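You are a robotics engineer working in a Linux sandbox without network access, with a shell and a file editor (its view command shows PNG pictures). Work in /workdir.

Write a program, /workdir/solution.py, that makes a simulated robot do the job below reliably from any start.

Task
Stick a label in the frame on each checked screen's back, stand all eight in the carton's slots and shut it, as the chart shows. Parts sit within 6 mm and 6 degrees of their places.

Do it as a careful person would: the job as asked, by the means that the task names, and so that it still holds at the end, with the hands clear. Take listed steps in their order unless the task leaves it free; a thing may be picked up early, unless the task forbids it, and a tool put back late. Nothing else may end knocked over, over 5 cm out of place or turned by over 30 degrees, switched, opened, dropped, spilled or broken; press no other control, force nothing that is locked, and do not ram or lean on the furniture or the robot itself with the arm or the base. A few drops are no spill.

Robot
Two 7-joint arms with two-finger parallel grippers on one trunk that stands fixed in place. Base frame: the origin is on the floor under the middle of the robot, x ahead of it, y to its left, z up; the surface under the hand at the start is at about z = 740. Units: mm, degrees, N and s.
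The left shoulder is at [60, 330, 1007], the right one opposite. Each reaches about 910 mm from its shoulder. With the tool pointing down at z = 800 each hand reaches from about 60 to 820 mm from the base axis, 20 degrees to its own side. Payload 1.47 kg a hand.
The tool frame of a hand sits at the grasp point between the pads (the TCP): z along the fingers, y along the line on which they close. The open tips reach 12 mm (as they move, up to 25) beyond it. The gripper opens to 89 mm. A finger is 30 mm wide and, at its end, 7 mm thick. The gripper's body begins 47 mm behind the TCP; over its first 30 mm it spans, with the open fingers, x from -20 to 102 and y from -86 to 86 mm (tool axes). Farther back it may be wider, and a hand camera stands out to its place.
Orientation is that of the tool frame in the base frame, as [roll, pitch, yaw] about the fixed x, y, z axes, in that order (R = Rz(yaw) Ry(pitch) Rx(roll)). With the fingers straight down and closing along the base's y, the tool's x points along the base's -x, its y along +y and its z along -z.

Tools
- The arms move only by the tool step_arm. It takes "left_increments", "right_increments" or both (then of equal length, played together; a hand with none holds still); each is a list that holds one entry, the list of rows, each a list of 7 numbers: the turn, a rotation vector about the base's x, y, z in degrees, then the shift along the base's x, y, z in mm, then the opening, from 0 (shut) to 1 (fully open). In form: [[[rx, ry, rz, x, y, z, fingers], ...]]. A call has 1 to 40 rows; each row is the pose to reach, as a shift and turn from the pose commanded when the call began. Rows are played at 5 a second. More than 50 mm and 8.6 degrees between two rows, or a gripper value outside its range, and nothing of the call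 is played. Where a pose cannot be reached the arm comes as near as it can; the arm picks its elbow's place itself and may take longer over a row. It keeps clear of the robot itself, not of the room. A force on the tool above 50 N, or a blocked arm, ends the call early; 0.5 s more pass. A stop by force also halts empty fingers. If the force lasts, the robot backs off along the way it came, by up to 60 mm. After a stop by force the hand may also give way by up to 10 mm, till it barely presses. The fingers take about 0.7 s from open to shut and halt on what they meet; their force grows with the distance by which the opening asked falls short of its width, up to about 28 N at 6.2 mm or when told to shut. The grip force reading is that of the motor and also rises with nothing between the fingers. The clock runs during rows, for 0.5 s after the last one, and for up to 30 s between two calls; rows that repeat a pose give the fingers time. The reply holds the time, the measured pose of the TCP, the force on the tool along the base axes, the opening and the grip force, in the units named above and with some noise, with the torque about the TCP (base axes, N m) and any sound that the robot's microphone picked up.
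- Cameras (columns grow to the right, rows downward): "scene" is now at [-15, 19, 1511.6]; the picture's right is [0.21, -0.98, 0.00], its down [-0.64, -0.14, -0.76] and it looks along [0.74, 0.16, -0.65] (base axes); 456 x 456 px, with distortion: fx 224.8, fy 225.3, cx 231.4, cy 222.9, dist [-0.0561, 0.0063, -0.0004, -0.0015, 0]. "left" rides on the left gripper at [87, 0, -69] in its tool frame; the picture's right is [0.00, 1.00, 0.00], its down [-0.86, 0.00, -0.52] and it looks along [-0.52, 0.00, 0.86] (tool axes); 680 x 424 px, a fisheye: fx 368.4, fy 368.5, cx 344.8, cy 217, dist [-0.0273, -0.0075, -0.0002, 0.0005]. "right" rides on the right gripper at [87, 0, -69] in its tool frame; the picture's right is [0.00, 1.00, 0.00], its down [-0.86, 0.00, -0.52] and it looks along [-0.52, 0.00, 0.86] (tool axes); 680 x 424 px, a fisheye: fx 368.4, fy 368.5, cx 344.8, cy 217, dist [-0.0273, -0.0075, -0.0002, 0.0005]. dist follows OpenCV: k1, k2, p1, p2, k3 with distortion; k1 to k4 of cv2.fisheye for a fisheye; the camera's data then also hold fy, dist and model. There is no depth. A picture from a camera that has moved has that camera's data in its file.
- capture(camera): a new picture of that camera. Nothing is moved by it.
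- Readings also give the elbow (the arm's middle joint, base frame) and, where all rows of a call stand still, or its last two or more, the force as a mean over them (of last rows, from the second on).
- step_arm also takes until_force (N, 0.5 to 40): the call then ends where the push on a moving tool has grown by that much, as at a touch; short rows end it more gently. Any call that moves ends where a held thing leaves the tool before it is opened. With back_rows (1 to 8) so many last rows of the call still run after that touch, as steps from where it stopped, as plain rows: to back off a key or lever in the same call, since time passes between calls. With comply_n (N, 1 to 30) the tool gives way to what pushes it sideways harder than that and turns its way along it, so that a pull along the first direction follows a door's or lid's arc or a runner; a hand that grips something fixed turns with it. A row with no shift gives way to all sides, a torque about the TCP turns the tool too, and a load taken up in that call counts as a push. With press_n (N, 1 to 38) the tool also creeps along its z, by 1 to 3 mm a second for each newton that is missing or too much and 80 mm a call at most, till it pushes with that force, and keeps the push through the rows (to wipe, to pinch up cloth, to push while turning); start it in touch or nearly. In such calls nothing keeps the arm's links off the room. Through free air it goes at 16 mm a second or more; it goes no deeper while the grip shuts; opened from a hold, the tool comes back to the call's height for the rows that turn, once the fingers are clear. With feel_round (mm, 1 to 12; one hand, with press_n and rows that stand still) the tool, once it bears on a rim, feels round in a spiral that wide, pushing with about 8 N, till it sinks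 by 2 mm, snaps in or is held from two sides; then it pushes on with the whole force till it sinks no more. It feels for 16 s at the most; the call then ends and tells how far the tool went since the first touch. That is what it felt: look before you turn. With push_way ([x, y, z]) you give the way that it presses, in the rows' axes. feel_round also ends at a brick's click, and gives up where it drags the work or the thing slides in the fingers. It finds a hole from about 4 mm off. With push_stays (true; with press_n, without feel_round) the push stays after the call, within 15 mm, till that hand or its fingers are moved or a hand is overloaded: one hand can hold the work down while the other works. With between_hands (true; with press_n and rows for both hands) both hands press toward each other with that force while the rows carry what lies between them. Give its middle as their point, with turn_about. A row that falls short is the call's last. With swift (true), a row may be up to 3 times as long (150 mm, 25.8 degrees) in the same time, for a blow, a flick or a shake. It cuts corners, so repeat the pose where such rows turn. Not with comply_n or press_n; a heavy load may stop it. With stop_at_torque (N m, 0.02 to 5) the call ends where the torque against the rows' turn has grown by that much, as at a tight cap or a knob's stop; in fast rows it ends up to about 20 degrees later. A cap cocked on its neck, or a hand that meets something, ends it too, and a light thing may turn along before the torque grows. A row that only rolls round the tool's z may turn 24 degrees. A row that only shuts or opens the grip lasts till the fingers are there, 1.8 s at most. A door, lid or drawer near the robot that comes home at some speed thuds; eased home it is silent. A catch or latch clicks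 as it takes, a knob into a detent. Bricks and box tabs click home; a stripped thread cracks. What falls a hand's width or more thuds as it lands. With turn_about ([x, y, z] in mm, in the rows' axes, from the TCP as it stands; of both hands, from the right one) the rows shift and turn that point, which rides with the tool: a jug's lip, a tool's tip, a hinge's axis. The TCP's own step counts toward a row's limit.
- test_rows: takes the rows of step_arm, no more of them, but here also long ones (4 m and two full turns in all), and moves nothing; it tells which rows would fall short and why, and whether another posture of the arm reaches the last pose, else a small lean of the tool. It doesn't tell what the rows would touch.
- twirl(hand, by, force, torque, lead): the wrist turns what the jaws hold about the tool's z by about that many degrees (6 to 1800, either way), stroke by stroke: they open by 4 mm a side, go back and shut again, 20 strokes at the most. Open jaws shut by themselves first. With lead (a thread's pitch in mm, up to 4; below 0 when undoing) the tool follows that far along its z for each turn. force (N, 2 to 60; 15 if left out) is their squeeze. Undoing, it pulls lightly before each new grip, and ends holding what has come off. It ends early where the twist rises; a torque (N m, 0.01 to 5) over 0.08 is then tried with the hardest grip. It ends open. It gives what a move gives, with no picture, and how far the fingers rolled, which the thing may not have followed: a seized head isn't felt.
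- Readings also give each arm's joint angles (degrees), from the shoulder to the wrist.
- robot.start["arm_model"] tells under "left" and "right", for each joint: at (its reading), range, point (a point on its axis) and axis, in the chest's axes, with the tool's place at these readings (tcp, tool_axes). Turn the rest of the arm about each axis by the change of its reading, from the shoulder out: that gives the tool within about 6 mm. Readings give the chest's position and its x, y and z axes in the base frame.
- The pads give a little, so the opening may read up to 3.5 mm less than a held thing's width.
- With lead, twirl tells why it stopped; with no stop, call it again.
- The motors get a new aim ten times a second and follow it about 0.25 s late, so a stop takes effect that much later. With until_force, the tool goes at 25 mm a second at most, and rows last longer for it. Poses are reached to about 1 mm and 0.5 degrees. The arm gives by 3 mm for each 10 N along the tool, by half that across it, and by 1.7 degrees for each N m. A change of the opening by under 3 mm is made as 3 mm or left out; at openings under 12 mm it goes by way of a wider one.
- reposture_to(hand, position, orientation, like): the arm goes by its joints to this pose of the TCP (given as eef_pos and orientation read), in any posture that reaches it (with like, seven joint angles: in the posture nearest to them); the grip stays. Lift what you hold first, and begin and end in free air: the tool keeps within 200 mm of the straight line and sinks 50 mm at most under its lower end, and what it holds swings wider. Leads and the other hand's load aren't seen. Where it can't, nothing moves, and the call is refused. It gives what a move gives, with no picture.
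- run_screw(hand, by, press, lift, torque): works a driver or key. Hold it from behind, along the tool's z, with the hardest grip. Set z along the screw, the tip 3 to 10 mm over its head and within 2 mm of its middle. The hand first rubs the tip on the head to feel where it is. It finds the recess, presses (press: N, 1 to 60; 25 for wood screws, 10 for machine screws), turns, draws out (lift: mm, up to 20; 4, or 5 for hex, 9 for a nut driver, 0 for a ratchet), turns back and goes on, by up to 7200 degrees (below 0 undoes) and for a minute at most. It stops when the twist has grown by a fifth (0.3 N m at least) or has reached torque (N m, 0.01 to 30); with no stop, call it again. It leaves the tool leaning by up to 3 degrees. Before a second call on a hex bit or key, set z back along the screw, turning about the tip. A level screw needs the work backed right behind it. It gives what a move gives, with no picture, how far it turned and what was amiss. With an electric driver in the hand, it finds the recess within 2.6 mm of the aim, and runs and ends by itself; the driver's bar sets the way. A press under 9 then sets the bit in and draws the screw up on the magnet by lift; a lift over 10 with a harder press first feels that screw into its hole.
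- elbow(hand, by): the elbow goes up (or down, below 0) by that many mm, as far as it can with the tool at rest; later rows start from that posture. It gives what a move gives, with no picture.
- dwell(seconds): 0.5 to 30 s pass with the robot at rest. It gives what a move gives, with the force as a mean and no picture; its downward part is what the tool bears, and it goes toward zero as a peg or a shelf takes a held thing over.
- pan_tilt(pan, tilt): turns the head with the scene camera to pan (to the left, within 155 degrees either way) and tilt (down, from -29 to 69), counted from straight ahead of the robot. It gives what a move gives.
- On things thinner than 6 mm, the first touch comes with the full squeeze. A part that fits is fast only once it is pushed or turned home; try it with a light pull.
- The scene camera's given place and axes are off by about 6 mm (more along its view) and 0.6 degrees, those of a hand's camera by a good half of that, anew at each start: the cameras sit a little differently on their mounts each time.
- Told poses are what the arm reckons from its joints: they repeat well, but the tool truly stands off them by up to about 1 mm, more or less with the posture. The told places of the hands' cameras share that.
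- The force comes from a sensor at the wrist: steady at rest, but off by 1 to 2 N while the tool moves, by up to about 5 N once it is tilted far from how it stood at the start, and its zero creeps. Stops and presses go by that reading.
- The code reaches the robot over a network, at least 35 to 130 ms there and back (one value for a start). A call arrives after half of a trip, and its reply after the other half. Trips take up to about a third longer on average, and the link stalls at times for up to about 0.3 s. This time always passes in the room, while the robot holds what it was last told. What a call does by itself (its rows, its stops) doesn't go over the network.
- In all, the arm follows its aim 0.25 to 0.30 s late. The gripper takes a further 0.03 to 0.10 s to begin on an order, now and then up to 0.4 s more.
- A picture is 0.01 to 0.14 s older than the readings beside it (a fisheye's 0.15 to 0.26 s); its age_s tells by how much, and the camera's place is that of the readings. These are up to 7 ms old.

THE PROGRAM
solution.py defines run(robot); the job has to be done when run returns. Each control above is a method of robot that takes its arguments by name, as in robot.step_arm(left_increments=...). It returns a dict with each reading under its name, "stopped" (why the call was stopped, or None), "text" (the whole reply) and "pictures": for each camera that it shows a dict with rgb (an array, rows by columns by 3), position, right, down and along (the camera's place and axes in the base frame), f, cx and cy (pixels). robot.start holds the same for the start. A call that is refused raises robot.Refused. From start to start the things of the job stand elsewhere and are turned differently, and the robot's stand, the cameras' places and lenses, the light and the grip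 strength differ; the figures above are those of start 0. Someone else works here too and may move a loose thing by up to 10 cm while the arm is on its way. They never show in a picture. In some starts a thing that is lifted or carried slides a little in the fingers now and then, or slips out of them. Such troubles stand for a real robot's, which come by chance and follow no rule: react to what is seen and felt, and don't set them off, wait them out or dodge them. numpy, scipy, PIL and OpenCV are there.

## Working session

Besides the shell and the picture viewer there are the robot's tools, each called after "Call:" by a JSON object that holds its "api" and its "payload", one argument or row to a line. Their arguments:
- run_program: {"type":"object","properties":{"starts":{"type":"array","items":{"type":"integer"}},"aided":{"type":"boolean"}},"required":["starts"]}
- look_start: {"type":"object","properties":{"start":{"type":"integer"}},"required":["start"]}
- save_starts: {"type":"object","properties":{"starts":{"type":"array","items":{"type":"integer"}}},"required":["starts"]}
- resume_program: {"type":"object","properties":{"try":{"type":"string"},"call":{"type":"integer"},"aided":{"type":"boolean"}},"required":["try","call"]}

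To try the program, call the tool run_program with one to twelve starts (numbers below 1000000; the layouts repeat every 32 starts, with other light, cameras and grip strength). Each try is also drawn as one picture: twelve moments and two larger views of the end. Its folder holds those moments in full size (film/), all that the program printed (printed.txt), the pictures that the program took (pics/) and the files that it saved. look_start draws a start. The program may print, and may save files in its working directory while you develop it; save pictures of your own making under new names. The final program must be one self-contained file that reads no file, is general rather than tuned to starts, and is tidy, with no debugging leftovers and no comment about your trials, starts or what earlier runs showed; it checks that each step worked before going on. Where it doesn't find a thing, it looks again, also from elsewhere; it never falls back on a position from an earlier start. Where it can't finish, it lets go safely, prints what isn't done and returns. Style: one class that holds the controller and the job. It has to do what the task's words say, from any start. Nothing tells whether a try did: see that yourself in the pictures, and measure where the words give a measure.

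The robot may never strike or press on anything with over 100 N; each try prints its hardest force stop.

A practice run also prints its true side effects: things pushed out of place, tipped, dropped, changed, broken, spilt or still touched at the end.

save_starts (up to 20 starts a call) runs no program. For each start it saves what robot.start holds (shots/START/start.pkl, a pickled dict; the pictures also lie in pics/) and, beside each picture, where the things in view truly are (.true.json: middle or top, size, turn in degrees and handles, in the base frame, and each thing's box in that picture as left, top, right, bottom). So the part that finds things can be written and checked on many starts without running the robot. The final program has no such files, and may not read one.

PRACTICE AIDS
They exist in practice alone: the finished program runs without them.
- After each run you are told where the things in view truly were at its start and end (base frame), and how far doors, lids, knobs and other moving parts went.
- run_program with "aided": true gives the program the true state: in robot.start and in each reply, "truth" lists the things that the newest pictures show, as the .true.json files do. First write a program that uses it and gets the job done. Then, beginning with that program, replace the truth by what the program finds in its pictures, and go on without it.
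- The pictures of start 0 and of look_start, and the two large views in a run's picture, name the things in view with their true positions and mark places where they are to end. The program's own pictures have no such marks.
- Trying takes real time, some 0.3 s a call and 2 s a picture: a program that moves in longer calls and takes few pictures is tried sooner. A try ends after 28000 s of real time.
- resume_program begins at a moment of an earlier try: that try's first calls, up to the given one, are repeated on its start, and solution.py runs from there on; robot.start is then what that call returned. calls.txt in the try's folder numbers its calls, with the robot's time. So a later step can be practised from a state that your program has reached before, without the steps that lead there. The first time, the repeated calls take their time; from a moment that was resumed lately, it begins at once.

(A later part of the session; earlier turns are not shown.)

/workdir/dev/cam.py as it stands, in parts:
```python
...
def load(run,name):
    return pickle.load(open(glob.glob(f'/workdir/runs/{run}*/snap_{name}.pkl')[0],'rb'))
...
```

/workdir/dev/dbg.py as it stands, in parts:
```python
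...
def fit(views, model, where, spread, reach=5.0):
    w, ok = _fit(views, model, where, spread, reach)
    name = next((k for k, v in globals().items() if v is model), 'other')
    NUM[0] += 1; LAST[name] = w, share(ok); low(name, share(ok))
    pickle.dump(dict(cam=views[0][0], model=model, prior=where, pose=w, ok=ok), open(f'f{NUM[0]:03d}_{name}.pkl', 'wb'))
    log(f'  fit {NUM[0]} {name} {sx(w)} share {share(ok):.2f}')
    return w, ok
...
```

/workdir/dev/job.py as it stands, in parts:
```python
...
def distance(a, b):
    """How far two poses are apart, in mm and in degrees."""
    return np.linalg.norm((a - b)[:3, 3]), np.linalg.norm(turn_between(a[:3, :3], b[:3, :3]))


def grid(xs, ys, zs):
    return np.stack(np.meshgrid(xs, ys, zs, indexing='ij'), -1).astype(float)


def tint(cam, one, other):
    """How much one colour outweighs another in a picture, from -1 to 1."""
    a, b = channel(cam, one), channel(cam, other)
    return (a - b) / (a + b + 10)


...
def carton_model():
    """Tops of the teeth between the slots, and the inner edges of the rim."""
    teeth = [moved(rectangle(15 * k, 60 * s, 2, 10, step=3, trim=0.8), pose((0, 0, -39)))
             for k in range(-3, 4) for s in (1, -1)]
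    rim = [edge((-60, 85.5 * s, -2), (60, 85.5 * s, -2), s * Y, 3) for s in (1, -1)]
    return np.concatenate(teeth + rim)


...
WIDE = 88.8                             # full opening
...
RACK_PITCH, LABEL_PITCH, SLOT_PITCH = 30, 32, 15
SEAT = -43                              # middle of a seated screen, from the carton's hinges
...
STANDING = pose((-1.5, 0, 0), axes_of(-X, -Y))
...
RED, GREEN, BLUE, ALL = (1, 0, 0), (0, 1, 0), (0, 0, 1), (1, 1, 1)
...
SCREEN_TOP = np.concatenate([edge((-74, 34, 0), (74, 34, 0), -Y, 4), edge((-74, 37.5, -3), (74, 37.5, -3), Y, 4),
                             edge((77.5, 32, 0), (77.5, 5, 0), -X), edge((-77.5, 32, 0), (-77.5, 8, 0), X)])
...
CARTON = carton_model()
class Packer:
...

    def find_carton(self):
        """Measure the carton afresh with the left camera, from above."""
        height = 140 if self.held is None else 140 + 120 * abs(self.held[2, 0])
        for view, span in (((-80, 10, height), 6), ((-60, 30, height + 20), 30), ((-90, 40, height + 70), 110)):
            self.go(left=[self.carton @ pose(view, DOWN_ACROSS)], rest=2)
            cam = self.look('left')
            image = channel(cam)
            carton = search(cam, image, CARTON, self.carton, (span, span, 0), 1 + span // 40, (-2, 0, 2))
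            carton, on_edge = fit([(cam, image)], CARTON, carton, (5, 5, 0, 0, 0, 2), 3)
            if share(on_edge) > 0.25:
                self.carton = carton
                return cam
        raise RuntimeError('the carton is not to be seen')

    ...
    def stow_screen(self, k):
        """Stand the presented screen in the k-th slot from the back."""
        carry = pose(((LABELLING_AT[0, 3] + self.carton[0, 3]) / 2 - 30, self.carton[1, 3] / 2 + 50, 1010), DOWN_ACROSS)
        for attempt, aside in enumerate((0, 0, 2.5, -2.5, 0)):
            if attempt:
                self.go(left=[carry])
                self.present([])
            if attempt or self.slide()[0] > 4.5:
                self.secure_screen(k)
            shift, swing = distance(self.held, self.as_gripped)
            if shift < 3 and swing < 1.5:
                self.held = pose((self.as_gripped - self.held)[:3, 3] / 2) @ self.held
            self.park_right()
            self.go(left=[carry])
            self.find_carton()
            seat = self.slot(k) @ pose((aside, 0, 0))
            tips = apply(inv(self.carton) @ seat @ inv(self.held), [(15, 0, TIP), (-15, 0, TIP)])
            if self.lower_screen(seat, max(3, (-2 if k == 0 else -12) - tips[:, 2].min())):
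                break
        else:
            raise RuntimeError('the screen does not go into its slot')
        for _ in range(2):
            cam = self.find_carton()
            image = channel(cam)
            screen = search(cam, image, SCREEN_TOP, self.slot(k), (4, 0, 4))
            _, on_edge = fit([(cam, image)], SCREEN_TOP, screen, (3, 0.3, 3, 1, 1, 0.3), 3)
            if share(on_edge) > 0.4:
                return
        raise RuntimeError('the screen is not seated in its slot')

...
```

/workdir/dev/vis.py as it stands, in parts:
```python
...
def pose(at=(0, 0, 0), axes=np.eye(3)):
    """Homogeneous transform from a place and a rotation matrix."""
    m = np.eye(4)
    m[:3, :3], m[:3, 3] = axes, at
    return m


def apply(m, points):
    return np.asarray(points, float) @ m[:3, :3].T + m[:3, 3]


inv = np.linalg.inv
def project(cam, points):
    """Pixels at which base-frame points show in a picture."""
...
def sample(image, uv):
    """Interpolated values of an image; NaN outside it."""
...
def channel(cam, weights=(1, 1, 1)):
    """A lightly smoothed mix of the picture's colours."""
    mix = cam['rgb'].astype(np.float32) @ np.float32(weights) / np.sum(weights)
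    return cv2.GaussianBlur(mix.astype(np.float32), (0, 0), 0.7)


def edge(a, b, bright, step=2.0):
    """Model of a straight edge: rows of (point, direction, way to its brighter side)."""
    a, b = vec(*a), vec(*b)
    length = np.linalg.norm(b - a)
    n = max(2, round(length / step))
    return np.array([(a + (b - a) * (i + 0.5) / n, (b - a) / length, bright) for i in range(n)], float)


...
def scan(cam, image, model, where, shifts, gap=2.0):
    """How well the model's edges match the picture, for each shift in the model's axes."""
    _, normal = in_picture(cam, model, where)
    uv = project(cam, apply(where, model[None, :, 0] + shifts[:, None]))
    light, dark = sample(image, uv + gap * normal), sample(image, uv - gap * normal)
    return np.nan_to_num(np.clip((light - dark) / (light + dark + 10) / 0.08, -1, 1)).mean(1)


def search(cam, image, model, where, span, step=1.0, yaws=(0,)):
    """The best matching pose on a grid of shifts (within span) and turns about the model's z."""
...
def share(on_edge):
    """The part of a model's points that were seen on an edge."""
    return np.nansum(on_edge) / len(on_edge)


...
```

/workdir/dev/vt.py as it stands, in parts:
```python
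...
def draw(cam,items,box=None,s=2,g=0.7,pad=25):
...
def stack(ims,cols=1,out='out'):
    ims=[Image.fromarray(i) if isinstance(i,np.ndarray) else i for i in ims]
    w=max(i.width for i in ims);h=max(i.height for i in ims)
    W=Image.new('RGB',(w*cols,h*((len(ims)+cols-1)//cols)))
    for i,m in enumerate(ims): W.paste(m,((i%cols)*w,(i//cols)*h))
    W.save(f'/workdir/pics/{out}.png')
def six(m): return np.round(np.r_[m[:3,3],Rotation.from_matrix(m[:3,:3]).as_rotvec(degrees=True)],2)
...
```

View /workdir/pics/out.png

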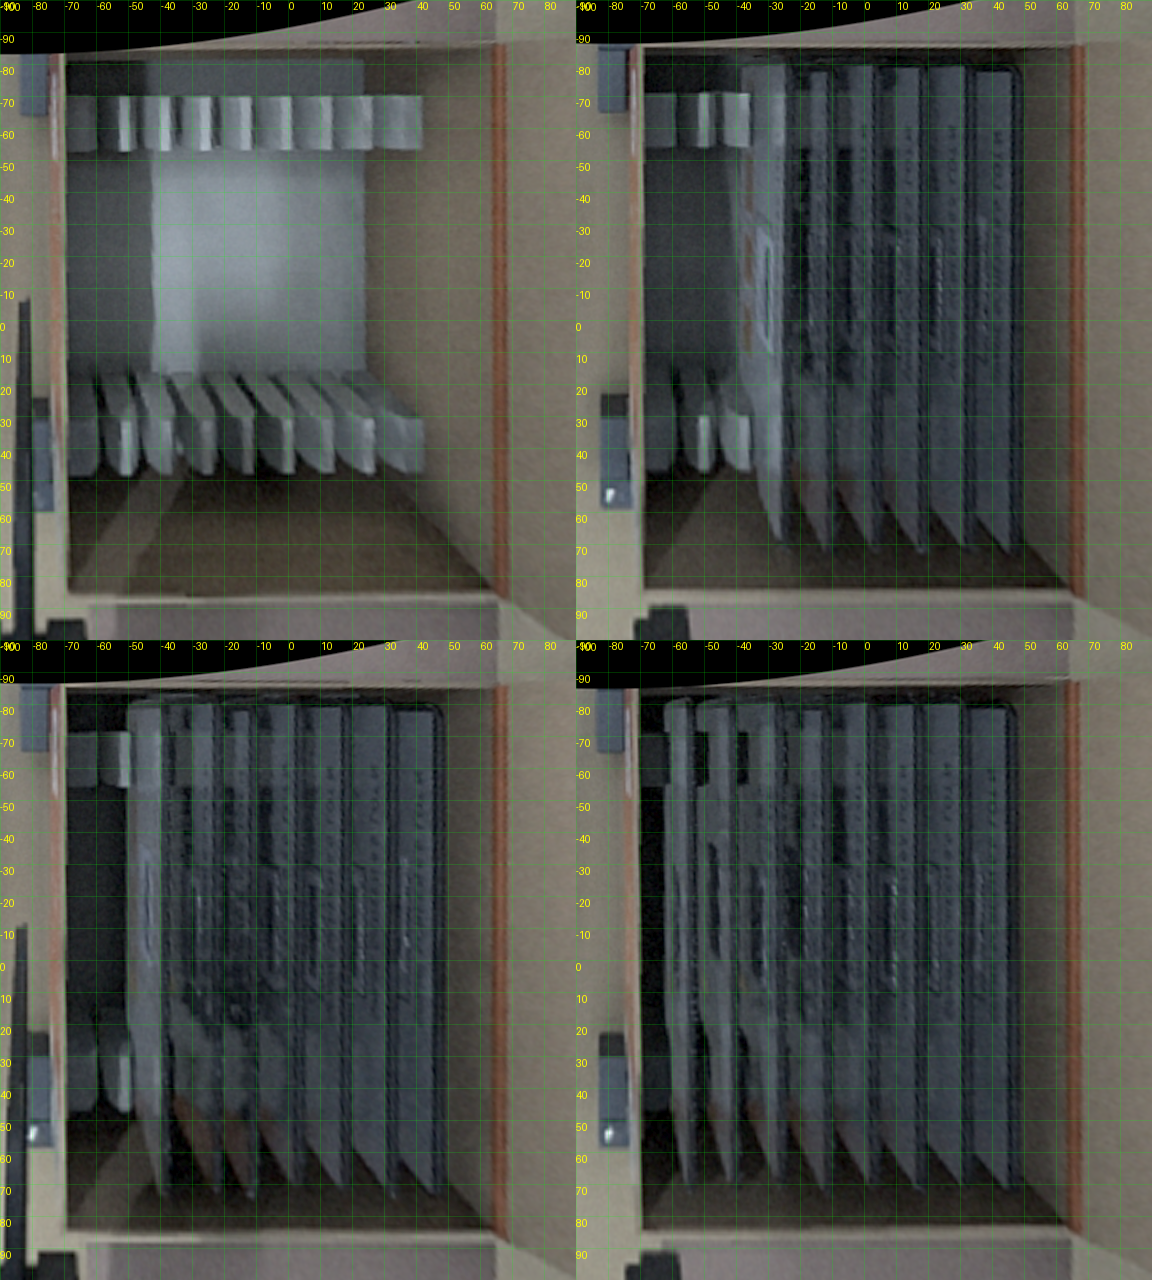

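```bash
cd /workdir/runs; ls 028_start12 | grep -v '^f[0-9]\|^s[0-9]\|^state'; ls 028_start12/pics | tail -5; for r in 028_start12 028_start5 026_start12 026_start5 025_start0 025_start13; do echo $r; grep CARTON $r/log.txt | head -3;  done; python3 - <<'E'
import json,glob
for s in (12,5,0,13):
    f=sorted(glob.glob(f'/workdir/shots/{s}/pics/*scene*.true.json'))
    if not f: print(s,'none'); continue
    T=json.load(open(f[0])); T=T['things'] if isinstance(T,dict) else T
    for t in T:
        if 'carton' in t['name'] or 'insert' in t['name'] or 'slot' in t['name']: print(s,t)
E
```

```text
calls.txt
film
film.png
log.txt
pics
printed.txt
solution.py
565_left.png
566_right.json
566_right.png
604_right.json
604_right.png
028_start12
  fit 14 CARTON [506.3 99.1 824 0 0 0.1] share 0.86
  fit 15 CARTON [507 98.4 824 0 0 0.4] share 0.81
  fit 23 CARTON [507 98.8 824 0 0 0.4] share 0.78
028_start5
  fit 14 CARTON [658.5 150.9 824 0 0 -0.2] share 0.93
  fit 15 CARTON [658.5 150.4 824 0 0 0.3] share 0.89
  fit 23 CARTON [658.3 150.4 824 0 0 0.2] share 0.90
026_start12
  fit 14 CARTON [506.6 99 824 0 0 0] share 0.84
  fit 15 CARTON [506.7 98.8 824 0 0 0.3] share 0.90
  fit 23 CARTON [506.7 98.6 824 0 0 0.3] share 0.87
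026_start5
  fit 14 CARTON [658.3 150.7 824 0 0 -0.3] share 0.88
  fit 15 CARTON [658.8 150.2 824 0 0 0.1] share 0.90
  fit 23 CARTON [658.6 150.4 824 0 0 0.1] share 0.90
025_start0
  fit 16 CARTON [606.1 150.8 824 0 0 -0.1] share 0.83
  fit 17 CARTON [606.6 150.7 824 0 0 0.1] share 0.92
025_start13
  fit 16 CARTON [656.6 0.9 824 0 0 0.1] share 0.89
  fit 17 CARTON [657.4 0.9 824 0 0 0.2] share 0.88
```

```bash
cd /workdir; ls shots shots/12 shots/12/pics; python3 - <<'E'
import json,glob
for s in (12,5,0,13):
    f=sorted(glob.glob(f'/workdir/shots/{s}/**/*.true.json',recursive=True))
    seen=set()
    for g in f:
        T=json.load(open(g)); T=T['things'] if isinstance(T,dict) else T
        for t in T:
            if t['name'] in seen: continue
            seen.add(t['name'])
            if not any(w in t['name'] for w in ('label','screen')): print(s,{k:v for k,v in t.items() if k!='box'})
E
```

```text
shots:
0
1
10
11
12
13
14
15
2
3
4
5
6
7
8
9

shots/12:
pics
start.pkl

shots/12/pics:
000_left.json
000_left.png
000_left.true.json
000_right.json
000_right.png
000_right.true.json
000_scene.json
000_scene.png
000_scene.true.json
```

```bash
cd /workdir; python3 - <<'E'
import json,glob
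for s in (12,5):
    f=sorted(glob.glob(f'/workdir/shots/{s}/**/*.true.json',recursive=True))
    for g in f[-1:]:
        T=json.load(open(g)); print(type(T), list(T)[:5] if isinstance(T,dict) else len(T))
        T=T['things'] if isinstance(T,dict) else T
        for t in T: print(s,str(t)[:230])
E
tail -30 runs/028_start12/printed.txt | cut -c1-300
```

```text
<class 'dict'> ['time_s', 'things']
12 {'name': 'checked screen', 'centre': [355.0, 380.0, 783.0], 'size': [75.0, 163.0, 3.0], 'yaw': 0.0, 'tilt': 90, 'foot_top_z': [746.0, 821.0], 'box': [123, 239, 170, 253]}
12 {'name': 'stock label', 'centre': [437.0, -78.0, 815.0], 'size': [22.0, 40.0, 0.0], 'yaw': -90.0, 'tilt': 0, 'foot_top_z': [815.0, 816.0], 'box': [268, 229, 273, 239]}
12 {'name': 'checked screen', 'centre': [385.0, 380.0, 783.0], 'size': [75.0, 163.0, 3.0], 'yaw': 0.0, 'tilt': 90, 'foot_top_z': [746.0, 821.0], 'box': [127, 231, 172, 246]}
12 {'name': 'stock label', 'centre': [437.0, -110.0, 815.0], 'size': [22.0, 40.0, 0.0], 'yaw': -90.0, 'tilt': 0, 'foot_top_z': [815.0, 816.0], 'box': [276, 229, 283, 240]}
12 {'name': 'checked screen', 'centre': [415.0, 380.0, 783.0], 'size': [75.0, 163.0, 3.0], 'yaw': 0.0, 'tilt': 90, 'foot_top_z': [746.0, 821.0], 'box': [130, 225, 174, 240]}
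12 {'name': 'stock label', 'centre': [437.0, -142.0, 815.0], 'size': [22.0, 40.0, 0.0], 'yaw': -90.0, 'tilt': 0, 'foot_top_z': [815.0, 816.0], 'box': [284, 230, 291, 240]}
12 {'name': 'checked screen', 'centre': [445.0, 380.0, 783.0], 'size': [75.0, 163.0, 3.0], 'yaw': 0.0, 'tilt': 90, 'foot_top_z': [746.0, 821.0], 'box': [132, 219, 176, 233]}
12 {'name': 'stock label', 'centre': [437.0, -174.0, 815.0], 'size': [22.0, 40.0, 0.0], 'yaw': -90.0, 'tilt': 0, 'foot_top_z': [815.0, 816.0], 'box': [294, 231, 300, 241]}
12 {'name': 'checked screen', 'centre': [475.0, 380.0, 783.0], 'size': [75.0, 163.0, 3.0], 'yaw': 0.0, 'tilt': 90, 'foot_top_z': [746.0, 821.0], 'box': [135, 213, 177, 228]}
12 {'name': 'stock label', 'centre': [437.0, -206.0, 815.0], 'size': [22.0, 40.0, 0.0], 'yaw': -90.0, 'tilt': 0, 'foot_top_z': [815.0, 816.0], 'box': [302, 232, 308, 241]}
12 {'name': 'checked screen', 'centre': [505.0, 380.0, 783.0], 'size': [75.0, 163.0, 3.0], 'yaw': 0.0, 'tilt': 90, 'foot_top_z': [746.0, 821.0], 'box': [138, 207, 179, 222]}
12 {'name': 'stock label', 'centre': [437.0, -238.0, 815.0], 'size': [22.0, 40.0, 0.0], 'yaw': -90.0, 'tilt': 0, 'foot_top_z': [815.0, 816.0], 'box': [310, 233, 317, 242]}
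12 {'name': 'checked screen', 'centre': [535.0, 380.0, 783.0], 'size': [75.0, 163.0, 3.0], 'yaw': 0.0, 'tilt': 90, 'foot_top_z': [746.0, 821.0], 'box': [141, 201, 181, 216]}
12 {'name': 'stock label', 'centre': [437.0, -270.0, 815.0], 'size': [22.0, 40.0, 0.0], 'yaw': -90.0, 'tilt': 0, 'foot_top_z': [815.0, 816.0], 'box': [319, 233, 326, 243]}
12 {'name': 'checked screen', 'centre': [565.0, 380.0, 783.0], 'size': [75.0, 163.0, 3.0], 'yaw': 0.0, 'tilt': 90, 'foot_top_z': [746.0, 821.0], 'box': [143, 197, 183, 211]}
12 {'name': 'stock label', 'centre': [437.0, -302.0, 815.0], 'size': [22.0, 40.0, 0.0], 'yaw': -90.0, 'tilt': 0, 'foot_top_z': [815.0, 816.0], 'box': [327, 234, 335, 244]}
<class 'dict'> ['time_s', 'things']
5 {'name': 'checked screen', 'centre': [505.0, 430.0, 783.0], 'size': [75.0, 163.0, 3.0], 'yaw': 0.0, 'tilt': 90, 'foot_top_z': [746.0, 821.0], 'box': [138, 273, 177, 290]}
5 {'name': 'stock label', 'centre': [587.0, -28.0, 815.0], 'size': [22.0, 40.0, 0.0], 'yaw': -90.0, 'tilt': 0, 'foot_top_z': [815.0, 816.0], 'box': [264, 273, 268, 281]}
5 {'name': 'checked screen', 'centre': [535.0, 430.0, 783.0], 'size': [75.0, 163.0, 3.0], 'yaw': 0.0, 'tilt': 90, 'foot_top_z': [746.0, 821.0], 'box': [142, 268, 179, 284]}
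5 {'name': 'stock label', 'centre': [587.0, -60.0, 815.0], 'size': [22.0, 40.0, 0.0], 'yaw': -90.0, 'tilt': 0, 'foot_top_z': [815.0, 816.0], 'box': [270, 274, 276, 282]}
5 {'name': 'checked screen', 'centre': [565.0, 430.0, 783.0], 'size': [75.0, 163.0, 3.0], 'yaw': 0.0, 'tilt': 90, 'foot_top_z': [746.0, 821.0], 'box': [145, 263, 181, 279]}
5 {'name': 'stock label', 'centre': [587.0, -92.0, 815.0], 'size': [22.0, 40.0, 0.0], 'yaw': -90.0, 'tilt': 0, 'foot_top_z': [815.0, 816.0]}
5 {'name': 'checked screen', 'centre': [595.0, 430.0, 783.0], 'size': [75.0, 163.0, 3.0], 'yaw': 0.0, 'tilt': 90, 'foot_top_z': [746.0, 821.0], 'box': [148, 258, 183, 274]}
5 {'name': 'stock label', 'centre': [587.0, -124.0, 815.0], 'size': [22.0, 40.0, 0.0], 'yaw': -90.0, 'tilt': 0, 'foot_top_z': [815.0, 816.0]}
5 {'name': 'checked screen', 'centre': [625.0, 430.0, 783.0], 'size': [75.0, 163.0, 3.0], 'yaw': 0.0, 'tilt': 90, 'foot_top_z': [746.0, 821.0], 'box': [151, 254, 186, 269]}
5 {'name': 'stock label', 'centre': [587.0, -156.0, 815.0], 'size': [22.0, 40.0, 0.0], 'yaw': -90.0, 'tilt': 0, 'foot_top_z': [815.0, 816.0]}
5 {'name': 'checked screen', 'centre': [655.0, 430.0, 783.0], 'size': [75.0, 163.0, 3.0], 'yaw': 0.0, 'tilt': 90, 'foot_top_z': [746.0, 821.0], 'box': [154, 250, 188, 265]}
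5 {'name': 'stock label', 'centre': [587.0, -188.0, 815.0], 'size': [22.0, 40.0, 0.0], 'yaw': -90.0, 'tilt': 0, 'foot_top_z': [815.0, 816.0], 'box': [301, 278, 308, 287]}
5 {'name': 'checked screen', 'centre': [685.0, 430.0, 783.0], 'size': [75.0, 163.0, 3.0], 'yaw': 0.0, 'tilt': 90, 'foot_top_z': [746.0, 821.0], 'box': [157, 246, 190, 260]}
5 {'name': 'stock label', 'centre': [587.0, -220.0, 815.0], 'size': [22.0, 40.0, 0.0], 'yaw': -90.0, 'tilt': 0, 'foot_top_z': [815.0, 816.0], 'box': [309, 278, 316, 287]}
5 {'name': 'checked screen', 'centre': [715.0, 430.0, 783.0], 'size': [75.0, 163.0, 3.0], 'yaw': 0.0, 'tilt': 90, 'foot_top_z': [746.0, 821.0], 'box': [165, 242, 191, 256]}
5 {'name': 'stock label', 'centre': [587.0, -252.0, 815.0], 'size': [22.0, 40.0, 0.0], 'yaw': -90.0, 'tilt': 0, 'foot_top_z': [815.0, 816.0], 'box': [317, 280, 324, 288]}
!! t=70 k=0 stick_label/stick_label/lay_label stopped in row 4 (right hand): the held thing left the tool; the commanded  [] w 2.9 14.1 at [[426.1, -56.3, 956.8]]
  g24 d7.2 open:t31 far17.7 y1/-3 | b90:t23 far20.0 y1/-2 | load2.0 z4.3:t18 far19.6 y2/0 | off:t18 far15.6 y1/-3
  g19 d7.0 open:t35 far17.5 y0/0 | b90:t26 far20.2 y0/0 | load1.9 z6.8:t21 far19.9 y0/-2 | off:t20 far16.0 y-1/-2
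  g24 d6.3 open:t30 far17.4 y1/2 | b90:t20 far19.9 y2/0 | load2.4 z3.8:t15 far19.4 y2/0 | off:t0 far19.0 y2/0
  g19 d5.7 open:t36 far17.3 y1/-1 | b90:t24 far19.4 y2/0 | load1.4 z5.8:t18 far19.1 y2/0 | off:t0 far20.1 y2/0
!! t=448 k=4 stick_label/stick_label/lay_label stopped in row 4 (right hand): the held thing left the tool; the commanded  [] w 2.9 14.1 at [[425.1, -60.0, 957.0]]
  g24 d6.7 open:t31 far17.6 y0/0 | b90:t22 far20.0 y0/-2 | load1.9 z4.1:t17 far20.6 y0/-2 | off:t17 far16.6 y-1/-3
!! t=476 k=4 stow_screen/lower_screen stopped in row 17 (left hand): the force on the tool changed by as much as  [] w 2.9 14.1 at [[500.0, 59.7, 835.2]]
  g19 d7.0 open:t34 far17.5 y3/0 | b90:t28 far19.6 y3/0 | load1.5 z6.8:t21 far19.6 y2/0 | off:t21 far15.6 y2/2
!! t=636 k=6 stick_label/stick_label/lay_label stopped in row 4 (right hand): the held thing left the tool; the commanded  [] w 2.9 16.0 at [[426.3, -58.5, 957.5]]
  g24 d7.0 open:t31 far17.4 y1/-1 | b90:t23 far19.7 y2/-1 | load1.8 z4.2:t18 far20.3 y2/-1 | off:t17 far16.4 y1/-3
!! t=664 k=6 stow_screen/lower_screen stopped in row 16 (left hand): the force on the tool changed by as much as  [] w 2.9 12.7 at [[466.8, 58.4, 849.6]]
!! t=675 k=6 stow_screen/secure_screen/inspect_screen slide [0.9 -2.6 3.3]
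!! t=704 k=7 pick_label/pick_label stopped in row 4 (right hand): the held thing left the tool; the commanded  [] w 8.0 0.4 at [[419.9, -80.6, 896.9]]
  g19 d6.7 open:t33 far18.8 y2/0 | b90:t25 far20.1 y2/0 | load1.9 z6.6:t20 far19.8 y2/1 | off:t0 far20.0 y2/1
labels [7.5 1.3 -1] [-1.7 0 0] [-1 1.5 -0.5] [-0.2 1.5 -1.5] [6.7 -0.6 -1] [-1.7 2.5 -1] [7.7 0.8 -1] [-0.8 2.5 -0.5]
low {'MAT': 0.89, 'other': 0.98, 'RACK_ROW': 0.8, 'LABEL_ROW': 0.88, 'LABEL': 0.96, 'SCREEN_TOP': 0.5, 'SCREEN': 0.72, 'match': 0.9, 'CARTON': 0.38} t=872
Not done: the label on screen 1 is off its frame; the label on screen 5 is off its frame; the label on screen 7 is off its frame.
```

```bash
cd /workdir/dev; grep CARTON ../runs/028_start5/log.txt | cut -c1-70 | tr '\n' ';'; cat > k6.py <<'E'
from vt import *
import os
for run in sorted(glob.glob('/workdir/runs/02*')):
    fs=sorted(glob.glob(run+'/f*_CARTON.pkl'))
    for f in fs[:6:1]:
        d=pickle.load(open(f,'rb')); c=d['cam']; w=d['pose']
        out=[]
        im=channel(c)
        xs=np.arange(-80,80,0.25)
        P=grid(xs,np.arange(-40,71,2),[-2])[:,:,0]
        prof=np.nanmedian(sample(im,project(c,apply(w,P))),1)
        red=np.nanmedian(sample(tint(c,RED,GREEN),project(c,apply(w,P))),1)
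        g=np.gradient(prof); gr=np.gradient(red)
        m=(xs>-75)&(xs<-60); a=xs[m][np.nanargmin(g[m])]
        m=(xs>55); b=xs[m][np.nanargmax(gr[m])]; e=xs[m][np.nanargmin(gr[m])]
        ys=np.arange(-95,95,.25); P=grid(np.arange(-50,51,2),ys,[-2])[:,:,0]
        prof=np.nanmedian(sample(im,project(c,apply(w,P))),0); g=np.nan_to_num(np.gradient(prof))
        m=ys>78; yl=ys[m][np.argmax(g[m])]; m=ys<-78; yr=ys[m][np.argmin(g[m])]
        print(os.path.basename(run),os.path.basename(f)[:4],six(w)[[0,1,5]],'cam',np.round(apply(inv(w),c['pose'][:3,3])),'front',a,'hinge',b,e,'sides',yl,yr)
E
python3 k6.py
```

```text
  fit 14 CARTON [658.5 150.9 824 0 0 -0.2] share 0.93;  fit 15 CARTON [658.5 150.4 824 0 0 0.3] share 0.89;  fit 23 CARTON [658.3 150.4 824 0 0 0.2] share 0.90;  fit 24 CARTON [659.2 150.7 824 0 0 0] share 0.81;  fit 32 CARTON [658.9 150.8 824 0 0 0] share 0.83;  fit 33 CARTON [659.6 150.8 824 0 0 -0.2] share 0.71;  fit 41 CARTON [659.3 150.9 824 0 0 -0.2] share 0.71;  fit 42 CARTON [659.4 151 824 0 0 -0.2] share 0.68;  fit 50 CARTON [659 151 824 0 0 -0.2] share 0.65;  fit 51 CARTON [659.3 150.8 824 0 0 -0.1] share 0.63;  fit 59 CARTON [659.1 151.1 824 0 0 -0.1] share 0.62;  fit 60 CARTON [658.5 150.5 824 0 0 0.4] share 0.48;  fit 68 CARTON [656.7 151.2 824 0 0 -0.2] share 0.48;  fit 69 CARTON [656.3 151.2 824 0 0 0.2] share 0.47;  fit 77 CARTON [655.4 151.2 824 0 0 -0.2] share 0.46;  fit 78 CARTON [654 151.4 824 0 0 -0.1] share 0.42;022_start0 f015 [606.4  151.01  -0.09] cam [-83. -74. 205.] front -68.75 hinge 65.75 70.25 sides 86.75 -85.5
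022_start13 f014 [656.25   0.97  -0.05] cam [-84. -77. 271.] front -68.75 hinge 65.5 69.5 sides 86.25 -85.75
022_start13 f015 [657.39   0.51  -0.02] cam [-82. -75. 210.] front -69.25 hinge 66.0 70.5 sides 86.5 -85.75
022_start13 f023 [657.46   1.35   0.04] cam [-80. -76. 261.] front -69.25 hinge 65.75 70.25 sides 85.75 -85.5
024_start0 f014 [606.07 150.83  -0.09] cam [-83. -76. 202.] front -68.75 hinge 64.25 68.5 sides 83.75 -85.25
024_start0 f015 [606.54 150.43   0.03] cam [-83. -74. 202.] front -68.75 hinge 64.0 68.75 sides 84.25 -85.0
024_start0 f023 [606.41 150.7   -0.06] cam [-81. -72. 202.] front -68.75 hinge 64.25 69.0 sides 85.75 -85.0
024_start13 f014 [656.07   1.05  -0.04] cam [-84. -76. 267.] front -69.25 hinge 64.5 68.5 sides 85.5 -85.25
024_start13 f015 [657.46   0.55   0.09] cam [-82. -74. 210.] front -69.25 hinge 65.0 69.25 sides 85.5 -85.25
024_start13 f023 [657.24   0.61   0.09] cam [-80. -75. 259.] front -69.0 hinge 64.25 68.75 sides 86.5 -85.75
024_start13 f024 [657.34   0.8    0.1 ] cam [-81. -75. 209.] front -69.25 hinge 64.5 69.25 sides 86.0 -85.5
024_start13 f032 [656.89   0.76   0.04] cam [-80. -76. 240.] front -69.25 hinge 64.75 68.75 sides 85.25 -85.0
024_start13 f033 [657.08   0.31   0.12] cam [-81. -76. 209.] front -69.0 hinge 64.75 69.5 sides 84.75 -85.25
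025_start0 f016 [606.05 150.82  -0.06] cam [-84. -74. 202.] front -68.5 hinge 64.25 68.5 sides 84.25 -85.25
025_start0 f017 [606.64 150.72   0.12] cam [-81. -74. 203.] front -68.75 hinge 64.5 69.25 sides 85.75 -85.25
025_start13 f016 [656.61   0.89   0.06] cam [-83. -76. 270.] front -69.25 hinge 64.5 68.75 sides 84.25 -85.5
025_start13 f017 [657.39   0.93   0.18] cam [-82. -75. 210.] front -69.0 hinge 64.25 69.0 sides 84.25 -85.25
026_start12 f014 [506.61  99.03   0.  ] cam [-82. -74. 202.] front -68.75 hinge 64.5 68.5 sides 85.75 -85.25
026_start12 f015 [506.71  98.79   0.27] cam [-79. -75. 203.] front -69.0 hinge 64.25 69.0 sides 85.25 -85.25
026_start12 f023 [506.66  98.65   0.26] cam [-79. -75. 203.] front -69.0 hinge 64.0 69.0 sides 86.0 -85.25
026_start12 f024 [506.77  98.8    0.34] cam [-79. -75. 203.] front -68.75 hinge 64.5 69.0 sides 85.75 -85.25
026_start12 f032 [506.87  98.55   0.3 ] cam [-79. -74. 203.] front -68.75 hinge 64.25 69.0 sides 85.5 -85.25
026_start12 f033 [506.83  99.     0.41] cam [-78. -75. 202.] front -69.0 hinge 64.5 69.0 sides 85.75 -85.25
026_start5 f014 [658.3  150.75  -0.27] cam [-82. -76. 203.] front -69.25 hinge 64.75 69.25 sides 86.5 -85.25
026_start5 f015 [658.83 150.23   0.11] cam [-79. -74. 204.] front -69.0 hinge 64.75 69.25 sides 85.25 -85.25
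026_start5 f023 [658.62 150.42   0.06] cam [-78. -76. 204.] front -69.25 hinge 65.0 69.25 sides 85.5 -85.5
026_start5 f024 [659.38 150.33  -0.12] cam [-78. -74. 205.] front -69.5 hinge 64.75 69.5 sides 85.75 -85.5
028_start12 f014 [506.3   99.13   0.1 ] cam [-81. -73. 204.] front -69.0 hinge 64.5 68.75 sides 85.5 -85.25
028_start12 f015 [506.98  98.41   0.44] cam [-79. -73. 203.] front -69.0 hinge 64.25 69.0 sides 84.5 -84.75
028_start12 f023 [507.01  98.83   0.45] cam [-79. -75. 203.] front -69.0 hinge 64.5 68.75 sides 84.25 -85.25
028_start12 f024 [507.04  98.78   0.48] cam [-79. -75. 203.] front -69.0 hinge 64.25 69.0 sides 85.5 -85.0
028_start12 f032 [506.8   98.6    0.39] cam [-78. -75. 202.] front -69.0 hinge 64.5 69.0 sides 84.25 -85.0
028_start12 f033 [506.63  98.45   0.49] cam [-79. -74. 201.] front -68.75 hinge 64.25 68.75 sides 84.5 -85.0
028_start5 f014 [658.51 150.88  -0.2 ] cam [-82. -76. 204.] front -69.25 hinge 65.0 69.25 sides 86.0 -85.5
028_start5 f015 [658.45 150.42   0.26] cam [-78. -74. 203.] front -69.0 hinge 64.5 69.25 sides 86.0 -85.5
028_start5 f023 [658.33 150.44   0.17] cam [-77. -75. 204.] front -69.25 hinge 64.5 69.25 sides 84.75 -85.5
028_start5 f024 [659.2  150.67   0.05] cam [-79. -75. 204.] front -69.25 hinge 64.75 69.5 sides 85.5 -85.25
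028_start5 f032 [658.89 150.77  -0.03] cam [-79. -75. 205.] front -69.25 hinge 65.0 69.5 sides 86.0 -85.25
028_start5 f033 [659.55 150.78  -0.16] cam [-78. -75. 204.] front -69.25 hinge 64.75 69.25 sides 85.25 -85.25
```

```bash
cd /workdir/dev; python3 - <<'E'
s=open('job.py').read()
s=s.replace('''    rim = [edge((-60, 85.5 * s, -2), (60, 85.5 * s, -2), s * Y, 3) for s in (1, -1)]
    return np.concatenate(teeth + rim)
''','''    sides = [edge((-60, 85.4 * s, -2), (60, 85.4 * s, -2), s * Y, 3) for s in (1, -1)]
    return np.concatenate(teeth + sides + [edge((-69, -75, -2), (-69, 80, -2), -X)])
''')
s=s.replace('''    def find_carton(self):
        """Measure the carton afresh with the left camera, from above."""
        height = 140 if self.held is None else 140 + 120 * abs(self.held[2, 0])
''','''    def find_carton(self, filled):
        """Measure the carton afresh with the left camera; so many slots, from the back, hold screens."""
        height = 140 if self.held is None else 140 + 120 * abs(self.held[2, 0])
        model = CARTON[(CARTON[:, 0, 2] > -10) | (CARTON[:, 0, 0] < SLOT_PITCH * (4.5 - filled))]
''')
s=s.replace('''            carton = search(cam, image, CARTON, self.carton, (span, span, 0), 1 + span // 40, (-2, 0, 2))
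            carton, on_edge = fit([(cam, image)], CARTON, carton, (5, 5, 0, 0, 0, 2), 3)
            if share(on_edge) > 0.25:
''','''            carton = search(cam, image, model, self.carton, (span, span, 0), 1 + span // 40, (-2, 0, 2))
            carton, on_edge = fit([(cam, image)], model, carton, (5, 5, 0, 0, 0, 2), 3)
            if share(on_edge) > 0.5:
''')
s=s.replace("            self.find_carton()\n","            self.find_carton(k)\n").replace("cam = self.find_carton()","cam = self.find_carton(k + 1)")
open('job.py','w').write(s)
E
cat > k6.py <<'E'
from vt import *
import os
for run in sorted(glob.glob('/workdir/runs/02[4-8]*')):
    fs=sorted(glob.glob(run+'/f*_CARTON.pkl'))
    if not fs: continue
    ref=pickle.load(open(fs[0],'rb'))['pose']; n=0; out=[]
    for f in fs:
        num=int(os.path.basename(f)[1:4])
        after=os.path.exists(f'{run}/f{num+1:03d}_SCREEN_TOP.pkl')
        if after: n+=1
        d=pickle.load(open(f,'rb')); cam=d['cam']; image=channel(cam)
        model = CARTON[(CARTON[:, 0, 2] > -10) | (CARTON[:, 0, 0] < SLOT_PITCH * (4.5 - n))]
        w=search(cam,image,model,ref@pose((3,-3,0)),(6,6,0),1,(-2,0,2)); w,ok=fit([(cam,image)],model,w,(5,5,0,0,0,2),3)
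        w2=search(cam,image,model,ref@pose((13,-23,0)),(30,30,0),1,(-2,0,2))
        s=f'{n}:{six(w)[0]:.1f},{six(w)[1]:.1f},{six(w)[5]:.1f} {share(ok):.2f}'+('' if distance(w,w2)[0]<2 else ' WIDE!')
        if after:
            slot=w@pose((SLOT_PITCH*(3.5-(n-1)),0,SEAT))@STANDING
            sc=search(cam,image,SCREEN_TOP,slot,(4,0,4)); sc,ok=fit([(cam,image)],SCREEN_TOP,sc,(3,.3,3,1,1,.3),3)
            s+=f' [top {share(ok):.2f} {six(inv(slot)@sc)[[0,2]]}]'
        out.append(s)
    print(os.path.basename(run),' | '.join(out))
E
python3 k6.py
```

```text
024_start0 0:606.2,150.8,-0.1 0.88 | 1:606.7,150.5,0.0 0.80 [top 0.96 [1.64 1.39]] | 1:606.5,150.8,-0.0 0.86
024_start13 0:656.1,1.1,-0.0 0.98 | 1:657.4,0.5,0.1 0.91 [top 0.97 [2.49 0.77]] | 1:657.2,0.6,0.1 0.96 | 2:657.3,0.7,0.1 0.93 [top 0.94 [ 1.12 -0.08]] | 2:656.9,0.8,0.1 0.94 | 3:657.0,0.3,0.1 0.93 [top 0.74 [ 1.21 -0.2 ]] | 3:656.9,0.7,0.1 0.94 | 4:657.1,1.1,0.1 0.95 [top 0.72 [2.28 0.52]] | 4:656.9,0.8,0.1 0.93 | 5:657.0,1.0,0.1 0.91 [top 0.49 [ 0.96 -2.2 ]] | 5:656.9,0.8,0.1 0.92 | 6:657.0,0.5,0.1 0.93 [top 0.44 [ 0.43 -3.59]]
025_start0 0:606.2,150.8,-0.0 0.84 | 1:606.7,150.7,0.1 0.93 [top 0.94 [1.65 0.91]]
025_start13 0:656.6,0.8,0.1 0.92 | 1:657.4,0.9,0.2 0.92 [top 0.98 [1.64 0.39]]
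026_start12 0:506.7,99.0,0.1 0.88 | 1:506.8,98.8,0.3 0.92 [top 1.00 [2.85 0.41]] | 1:506.7,98.6,0.3 0.90 | 2:506.8,98.8,0.4 0.89 [top 0.94 [1.34 0.89]] | 2:506.9,98.6,0.3 0.90 | 3:506.9,99.0,0.4 0.89 [top 0.93 [1.18 0.53]] | 3:506.6,98.7,0.3 0.87 | 4:506.7,98.7,0.4 0.92 [top 0.74 [1.75 0.33]] | 4:506.9,98.9,0.4 0.89 | 5:506.4,98.5,0.4 0.93 [top 0.45 [ 1.3  -3.47]] | 5:507.0,98.8,0.4 0.85 | 6:506.8,99.0,0.3 0.98 [top 0.78 [ 2.37 -0.11]]
026_start5 0:658.2,150.7,-0.3 0.88 | 1:658.8,150.3,0.1 0.92 [top 0.86 [1.56 0.78]] | 1:658.5,150.4,0.1 0.93 | 2:659.2,150.3,-0.1 0.93 [top 0.92 [ 1.67 -0.12]]
028_start12 0:506.4,99.1,0.1 0.89 | 1:507.1,98.5,0.4 0.87 [top 0.99 [0.02 0.77]] | 1:507.1,98.8,0.4 0.84 | 2:507.1,98.8,0.5 0.92 [top 0.98 [2.04 0.17]] | 2:506.9,98.6,0.4 0.85 | 3:506.7,98.5,0.5 0.88 [top 0.90 [1.43 0.5 ]] | 3:507.0,99.0,0.5 0.93 | 4:506.9,98.7,0.5 0.96 [top 0.72 [2.25 0.46]] | 4:507.1,98.7,0.5 0.82 | 5:506.9,98.9,0.5 0.81 [top 0.49 [ 0.49 -2.41]] | 5:506.8,98.5,0.5 0.85 | 6:506.8,98.8,0.5 0.76 [top 0.80 [2.66 0.01]] | 6:506.9,99.0,0.5 0.93 | 6:506.2,98.5,0.5 0.94 | 7:506.0,98.8,0.5 0.89 [top 0.79 [ 1.2  -0.78]] | 7:506.3,98.8,0.5 0.95 | 8:505.6,98.2,0.1 0.77 [top 0.71 [ 4.7  -0.61]]
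028_start5 0:658.4,150.8,-0.2 0.93 | 1:658.3,150.4,0.3 0.92 [top 0.92 [ 1.06 -0.2 ]] | 1:658.2,150.4,0.2 0.91 | 2:659.1,150.6,0.0 0.93 [top 0.73 [ 1.59 -1.14]] | 2:658.8,150.7,0.0 0.93 | 3:659.4,150.8,-0.1 0.90 [top 0.63 [ 1.36 -0.38]] | 3:659.1,150.8,-0.2 0.91 | 4:659.2,150.9,-0.2 0.93 [top 0.58 [1.57 0.13]] | 4:658.9,151.0,-0.2 0.90 | 5:659.3,150.7,-0.2 0.92 [top 0.72 [ 1.26 -0.57]] | 5:659.1,151.1,-0.1 0.92 | 6:659.3,150.6,-0.2 0.93 [top 0.71 [ 1.33 -0.61]] | 6:659.0,151.1,-0.2 0.96 | 7:658.9,151.2,-0.1 0.94 [top 0.73 [0.77 0.01]] | 7:658.9,151.2,-0.1 0.93 | 8:657.2,151.2,-0.2 0.92 WIDE! [top 0.70 [ 1.04 -0.12]]
```

```bash
cd /workdir/dev; cat > k6.py <<'E'
from vt import *
import os
ims=[]
for run in sorted(glob.glob('/workdir/runs/02[4-8]*')):
    fs=sorted(glob.glob(run+'/f*_CARTON.pkl'))
    if not fs: continue
    ref=pickle.load(open(fs[0],'rb'))['pose']; n=0; out=[]
    for f in fs:
        num=int(os.path.basename(f)[1:4])
        after=os.path.exists(f'{run}/f{num+1:03d}_SCREEN_TOP.pkl')
        if not after: continue
        n+=1
        d=pickle.load(open(f,'rb')); cam=d['cam']; image=channel(cam)
        model = CARTON[(CARTON[:, 0, 2] > -10) | (CARTON[:, 0, 0] < SLOT_PITCH * (4.5 - n))]
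        w=search(cam,image,model,ref,(6,6,0),1,(-2,0,2)); w,ok=fit([(cam,image)],model,w,(5,5,0,0,0,2),3)
        s=''
        for k in (n-1,n):
            slot=w@pose((SLOT_PITCH*(3.5-k),0,SEAT))@STANDING
            sc=search(cam,image,SCREEN_TOP,slot,(4,0,4)); sc,ok=fit([(cam,image)],SCREEN_TOP,sc,(3,.3,3,1,1,.3),3)
            s+=f' {share(ok):.2f}'
            if k==n-1 and share(ok)<.6: ims.append(draw(cam,[(SCREEN_TOP,sc,ok)],s=3.2))
        out.append(s)
    print(os.path.basename(run),' | '.join(out))
stack(ims[:4],1)
E
python3 k6.py; grep -h SCREEN_TOP ../runs/028*/log.txt | awk '{printf "%s ",$NF}'
```

```text
024_start0  0.96 0.32
024_start13  0.97 0.24 |  0.94 0.35 |  0.74 0.31 |  0.72 0.25 |  0.49 0.39 |  0.44 0.40
025_start0  0.94 0.25
025_start13  0.98 0.23
026_start12  1.00 0.34 |  0.94 0.38 |  0.93 0.28 |  0.74 0.30 |  0.45 0.37 |  0.78 0.34
026_start5  0.86 0.22 |  0.92 0.26
028_start12  0.99 0.33 |  0.98 0.25 |  0.90 0.21 |  0.72 0.30 |  0.49 0.26 |  0.80 0.41 |  0.79 0.41 |  0.71 0.35
028_start5  0.92 0.25 |  0.73 0.26 |  0.63 0.26 |  0.58 0.23 |  0.72 0.41 |  0.71 0.33 |  0.73 0.21 |  0.70 0.33
0.65 0.99 0.63 0.97 0.65 0.90 0.64 0.72 0.66 0.50 0.65 0.81 0.64 0.69 0.63 0.71 0.66 0.92 0.65 0.72 0.66 0.61 0.69 0.59 0.69 0.71 0.63 0.72 0.68 0.73 0.63 0.68 
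```

View /workdir/pics/out.png

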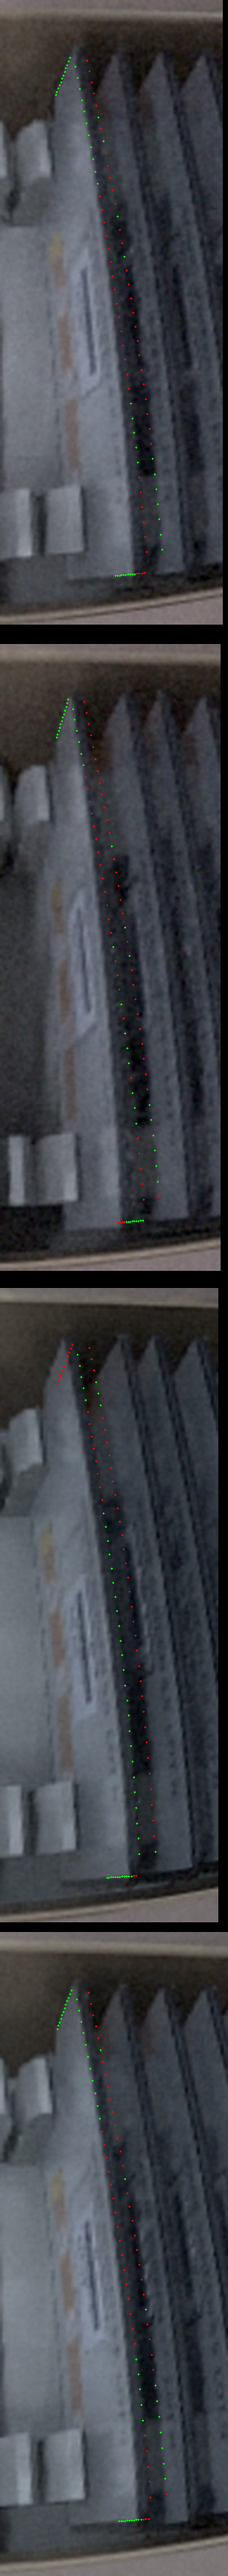

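```bash
cd /workdir/dev; cat > k6.py <<'E'
from vt import *
import os
ims=[]
A=SCREEN_TOP[SCREEN_TOP[:,0,2]==0]
for run in sorted(glob.glob('/workdir/runs/02[4-8]*')):
    fs=sorted(glob.glob(run+'/f*_CARTON.pkl'))
    if not fs: continue
    ref=pickle.load(open(fs[0],'rb'))['pose']; n=0; out=[]
    for f in fs:
        num=int(os.path.basename(f)[1:4])
        after=os.path.exists(f'{run}/f{num+1:03d}_SCREEN_TOP.pkl')
        if not after: continue
        n+=1
        d=pickle.load(open(f,'rb')); cam=d['cam']; image=channel(cam)
        model = CARTON[(CARTON[:, 0, 2] > -10) | (CARTON[:, 0, 0] < SLOT_PITCH * (4.5 - n))]
        w=search(cam,image,model,ref,(6,6,0),1,(-2,0,2)); w,ok=fit([(cam,image)],model,w,(5,5,0,0,0,2),3)
        s=''
        for M in (SCREEN_TOP,A):
          for k in (n-1,n):
            slot=w@pose((SLOT_PITCH*(3.5-k),0,SEAT))@STANDING
            sh=grid(np.arange(-4,4.1,.5),[0],np.arange(-4,4.1,.5)).reshape(-1,3)
            s+=f' {scan(cam,image,M,slot,sh,3).max():.2f}'
        out.append(s)
    print(os.path.basename(run),' |'.join(out))
E
python3 k6.py
```

```text
024_start0  1.00 0.20 1.00 0.07
024_start13  1.00 0.07 1.00 0.01 | 0.97 0.14 1.00 -0.06 | 0.96 0.14 1.00 -0.11 | 0.95 0.14 1.00 -0.00 | 0.88 0.29 1.00 0.29 | 0.64 0.35 1.00 0.18
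025_start0  1.00 0.10 1.00 -0.04
025_start13  1.00 0.05 1.00 -0.01
026_start12  1.00 0.10 1.00 -0.00 | 0.97 0.19 1.00 0.04 | 0.99 0.14 1.00 -0.03 | 0.93 0.14 1.00 0.00 | 0.78 0.38 1.00 0.23 | 0.56 0.38 1.00 0.11
026_start5  1.00 0.07 1.00 -0.01 | 0.98 0.15 1.00 -0.09
028_start12  1.00 0.08 1.00 -0.02 | 1.00 0.14 1.00 -0.05 | 0.96 0.17 1.00 -0.06 | 0.95 0.17 1.00 0.01 | 0.88 0.31 1.00 0.16 | 0.58 0.34 0.99 0.11 | 0.72 0.45 1.00 0.52 | 0.69 0.34 1.00 0.73
028_start5  1.00 0.10 1.00 -0.04 | 0.98 0.12 1.00 -0.08 | 0.94 0.14 1.00 -0.06 | 0.88 0.12 1.00 -0.07 | 0.85 0.36 1.00 0.15 | 0.63 0.32 1.00 0.04 | 0.63 0.48 1.00 0.50 | 0.65 0.32 1.00 0.75
```

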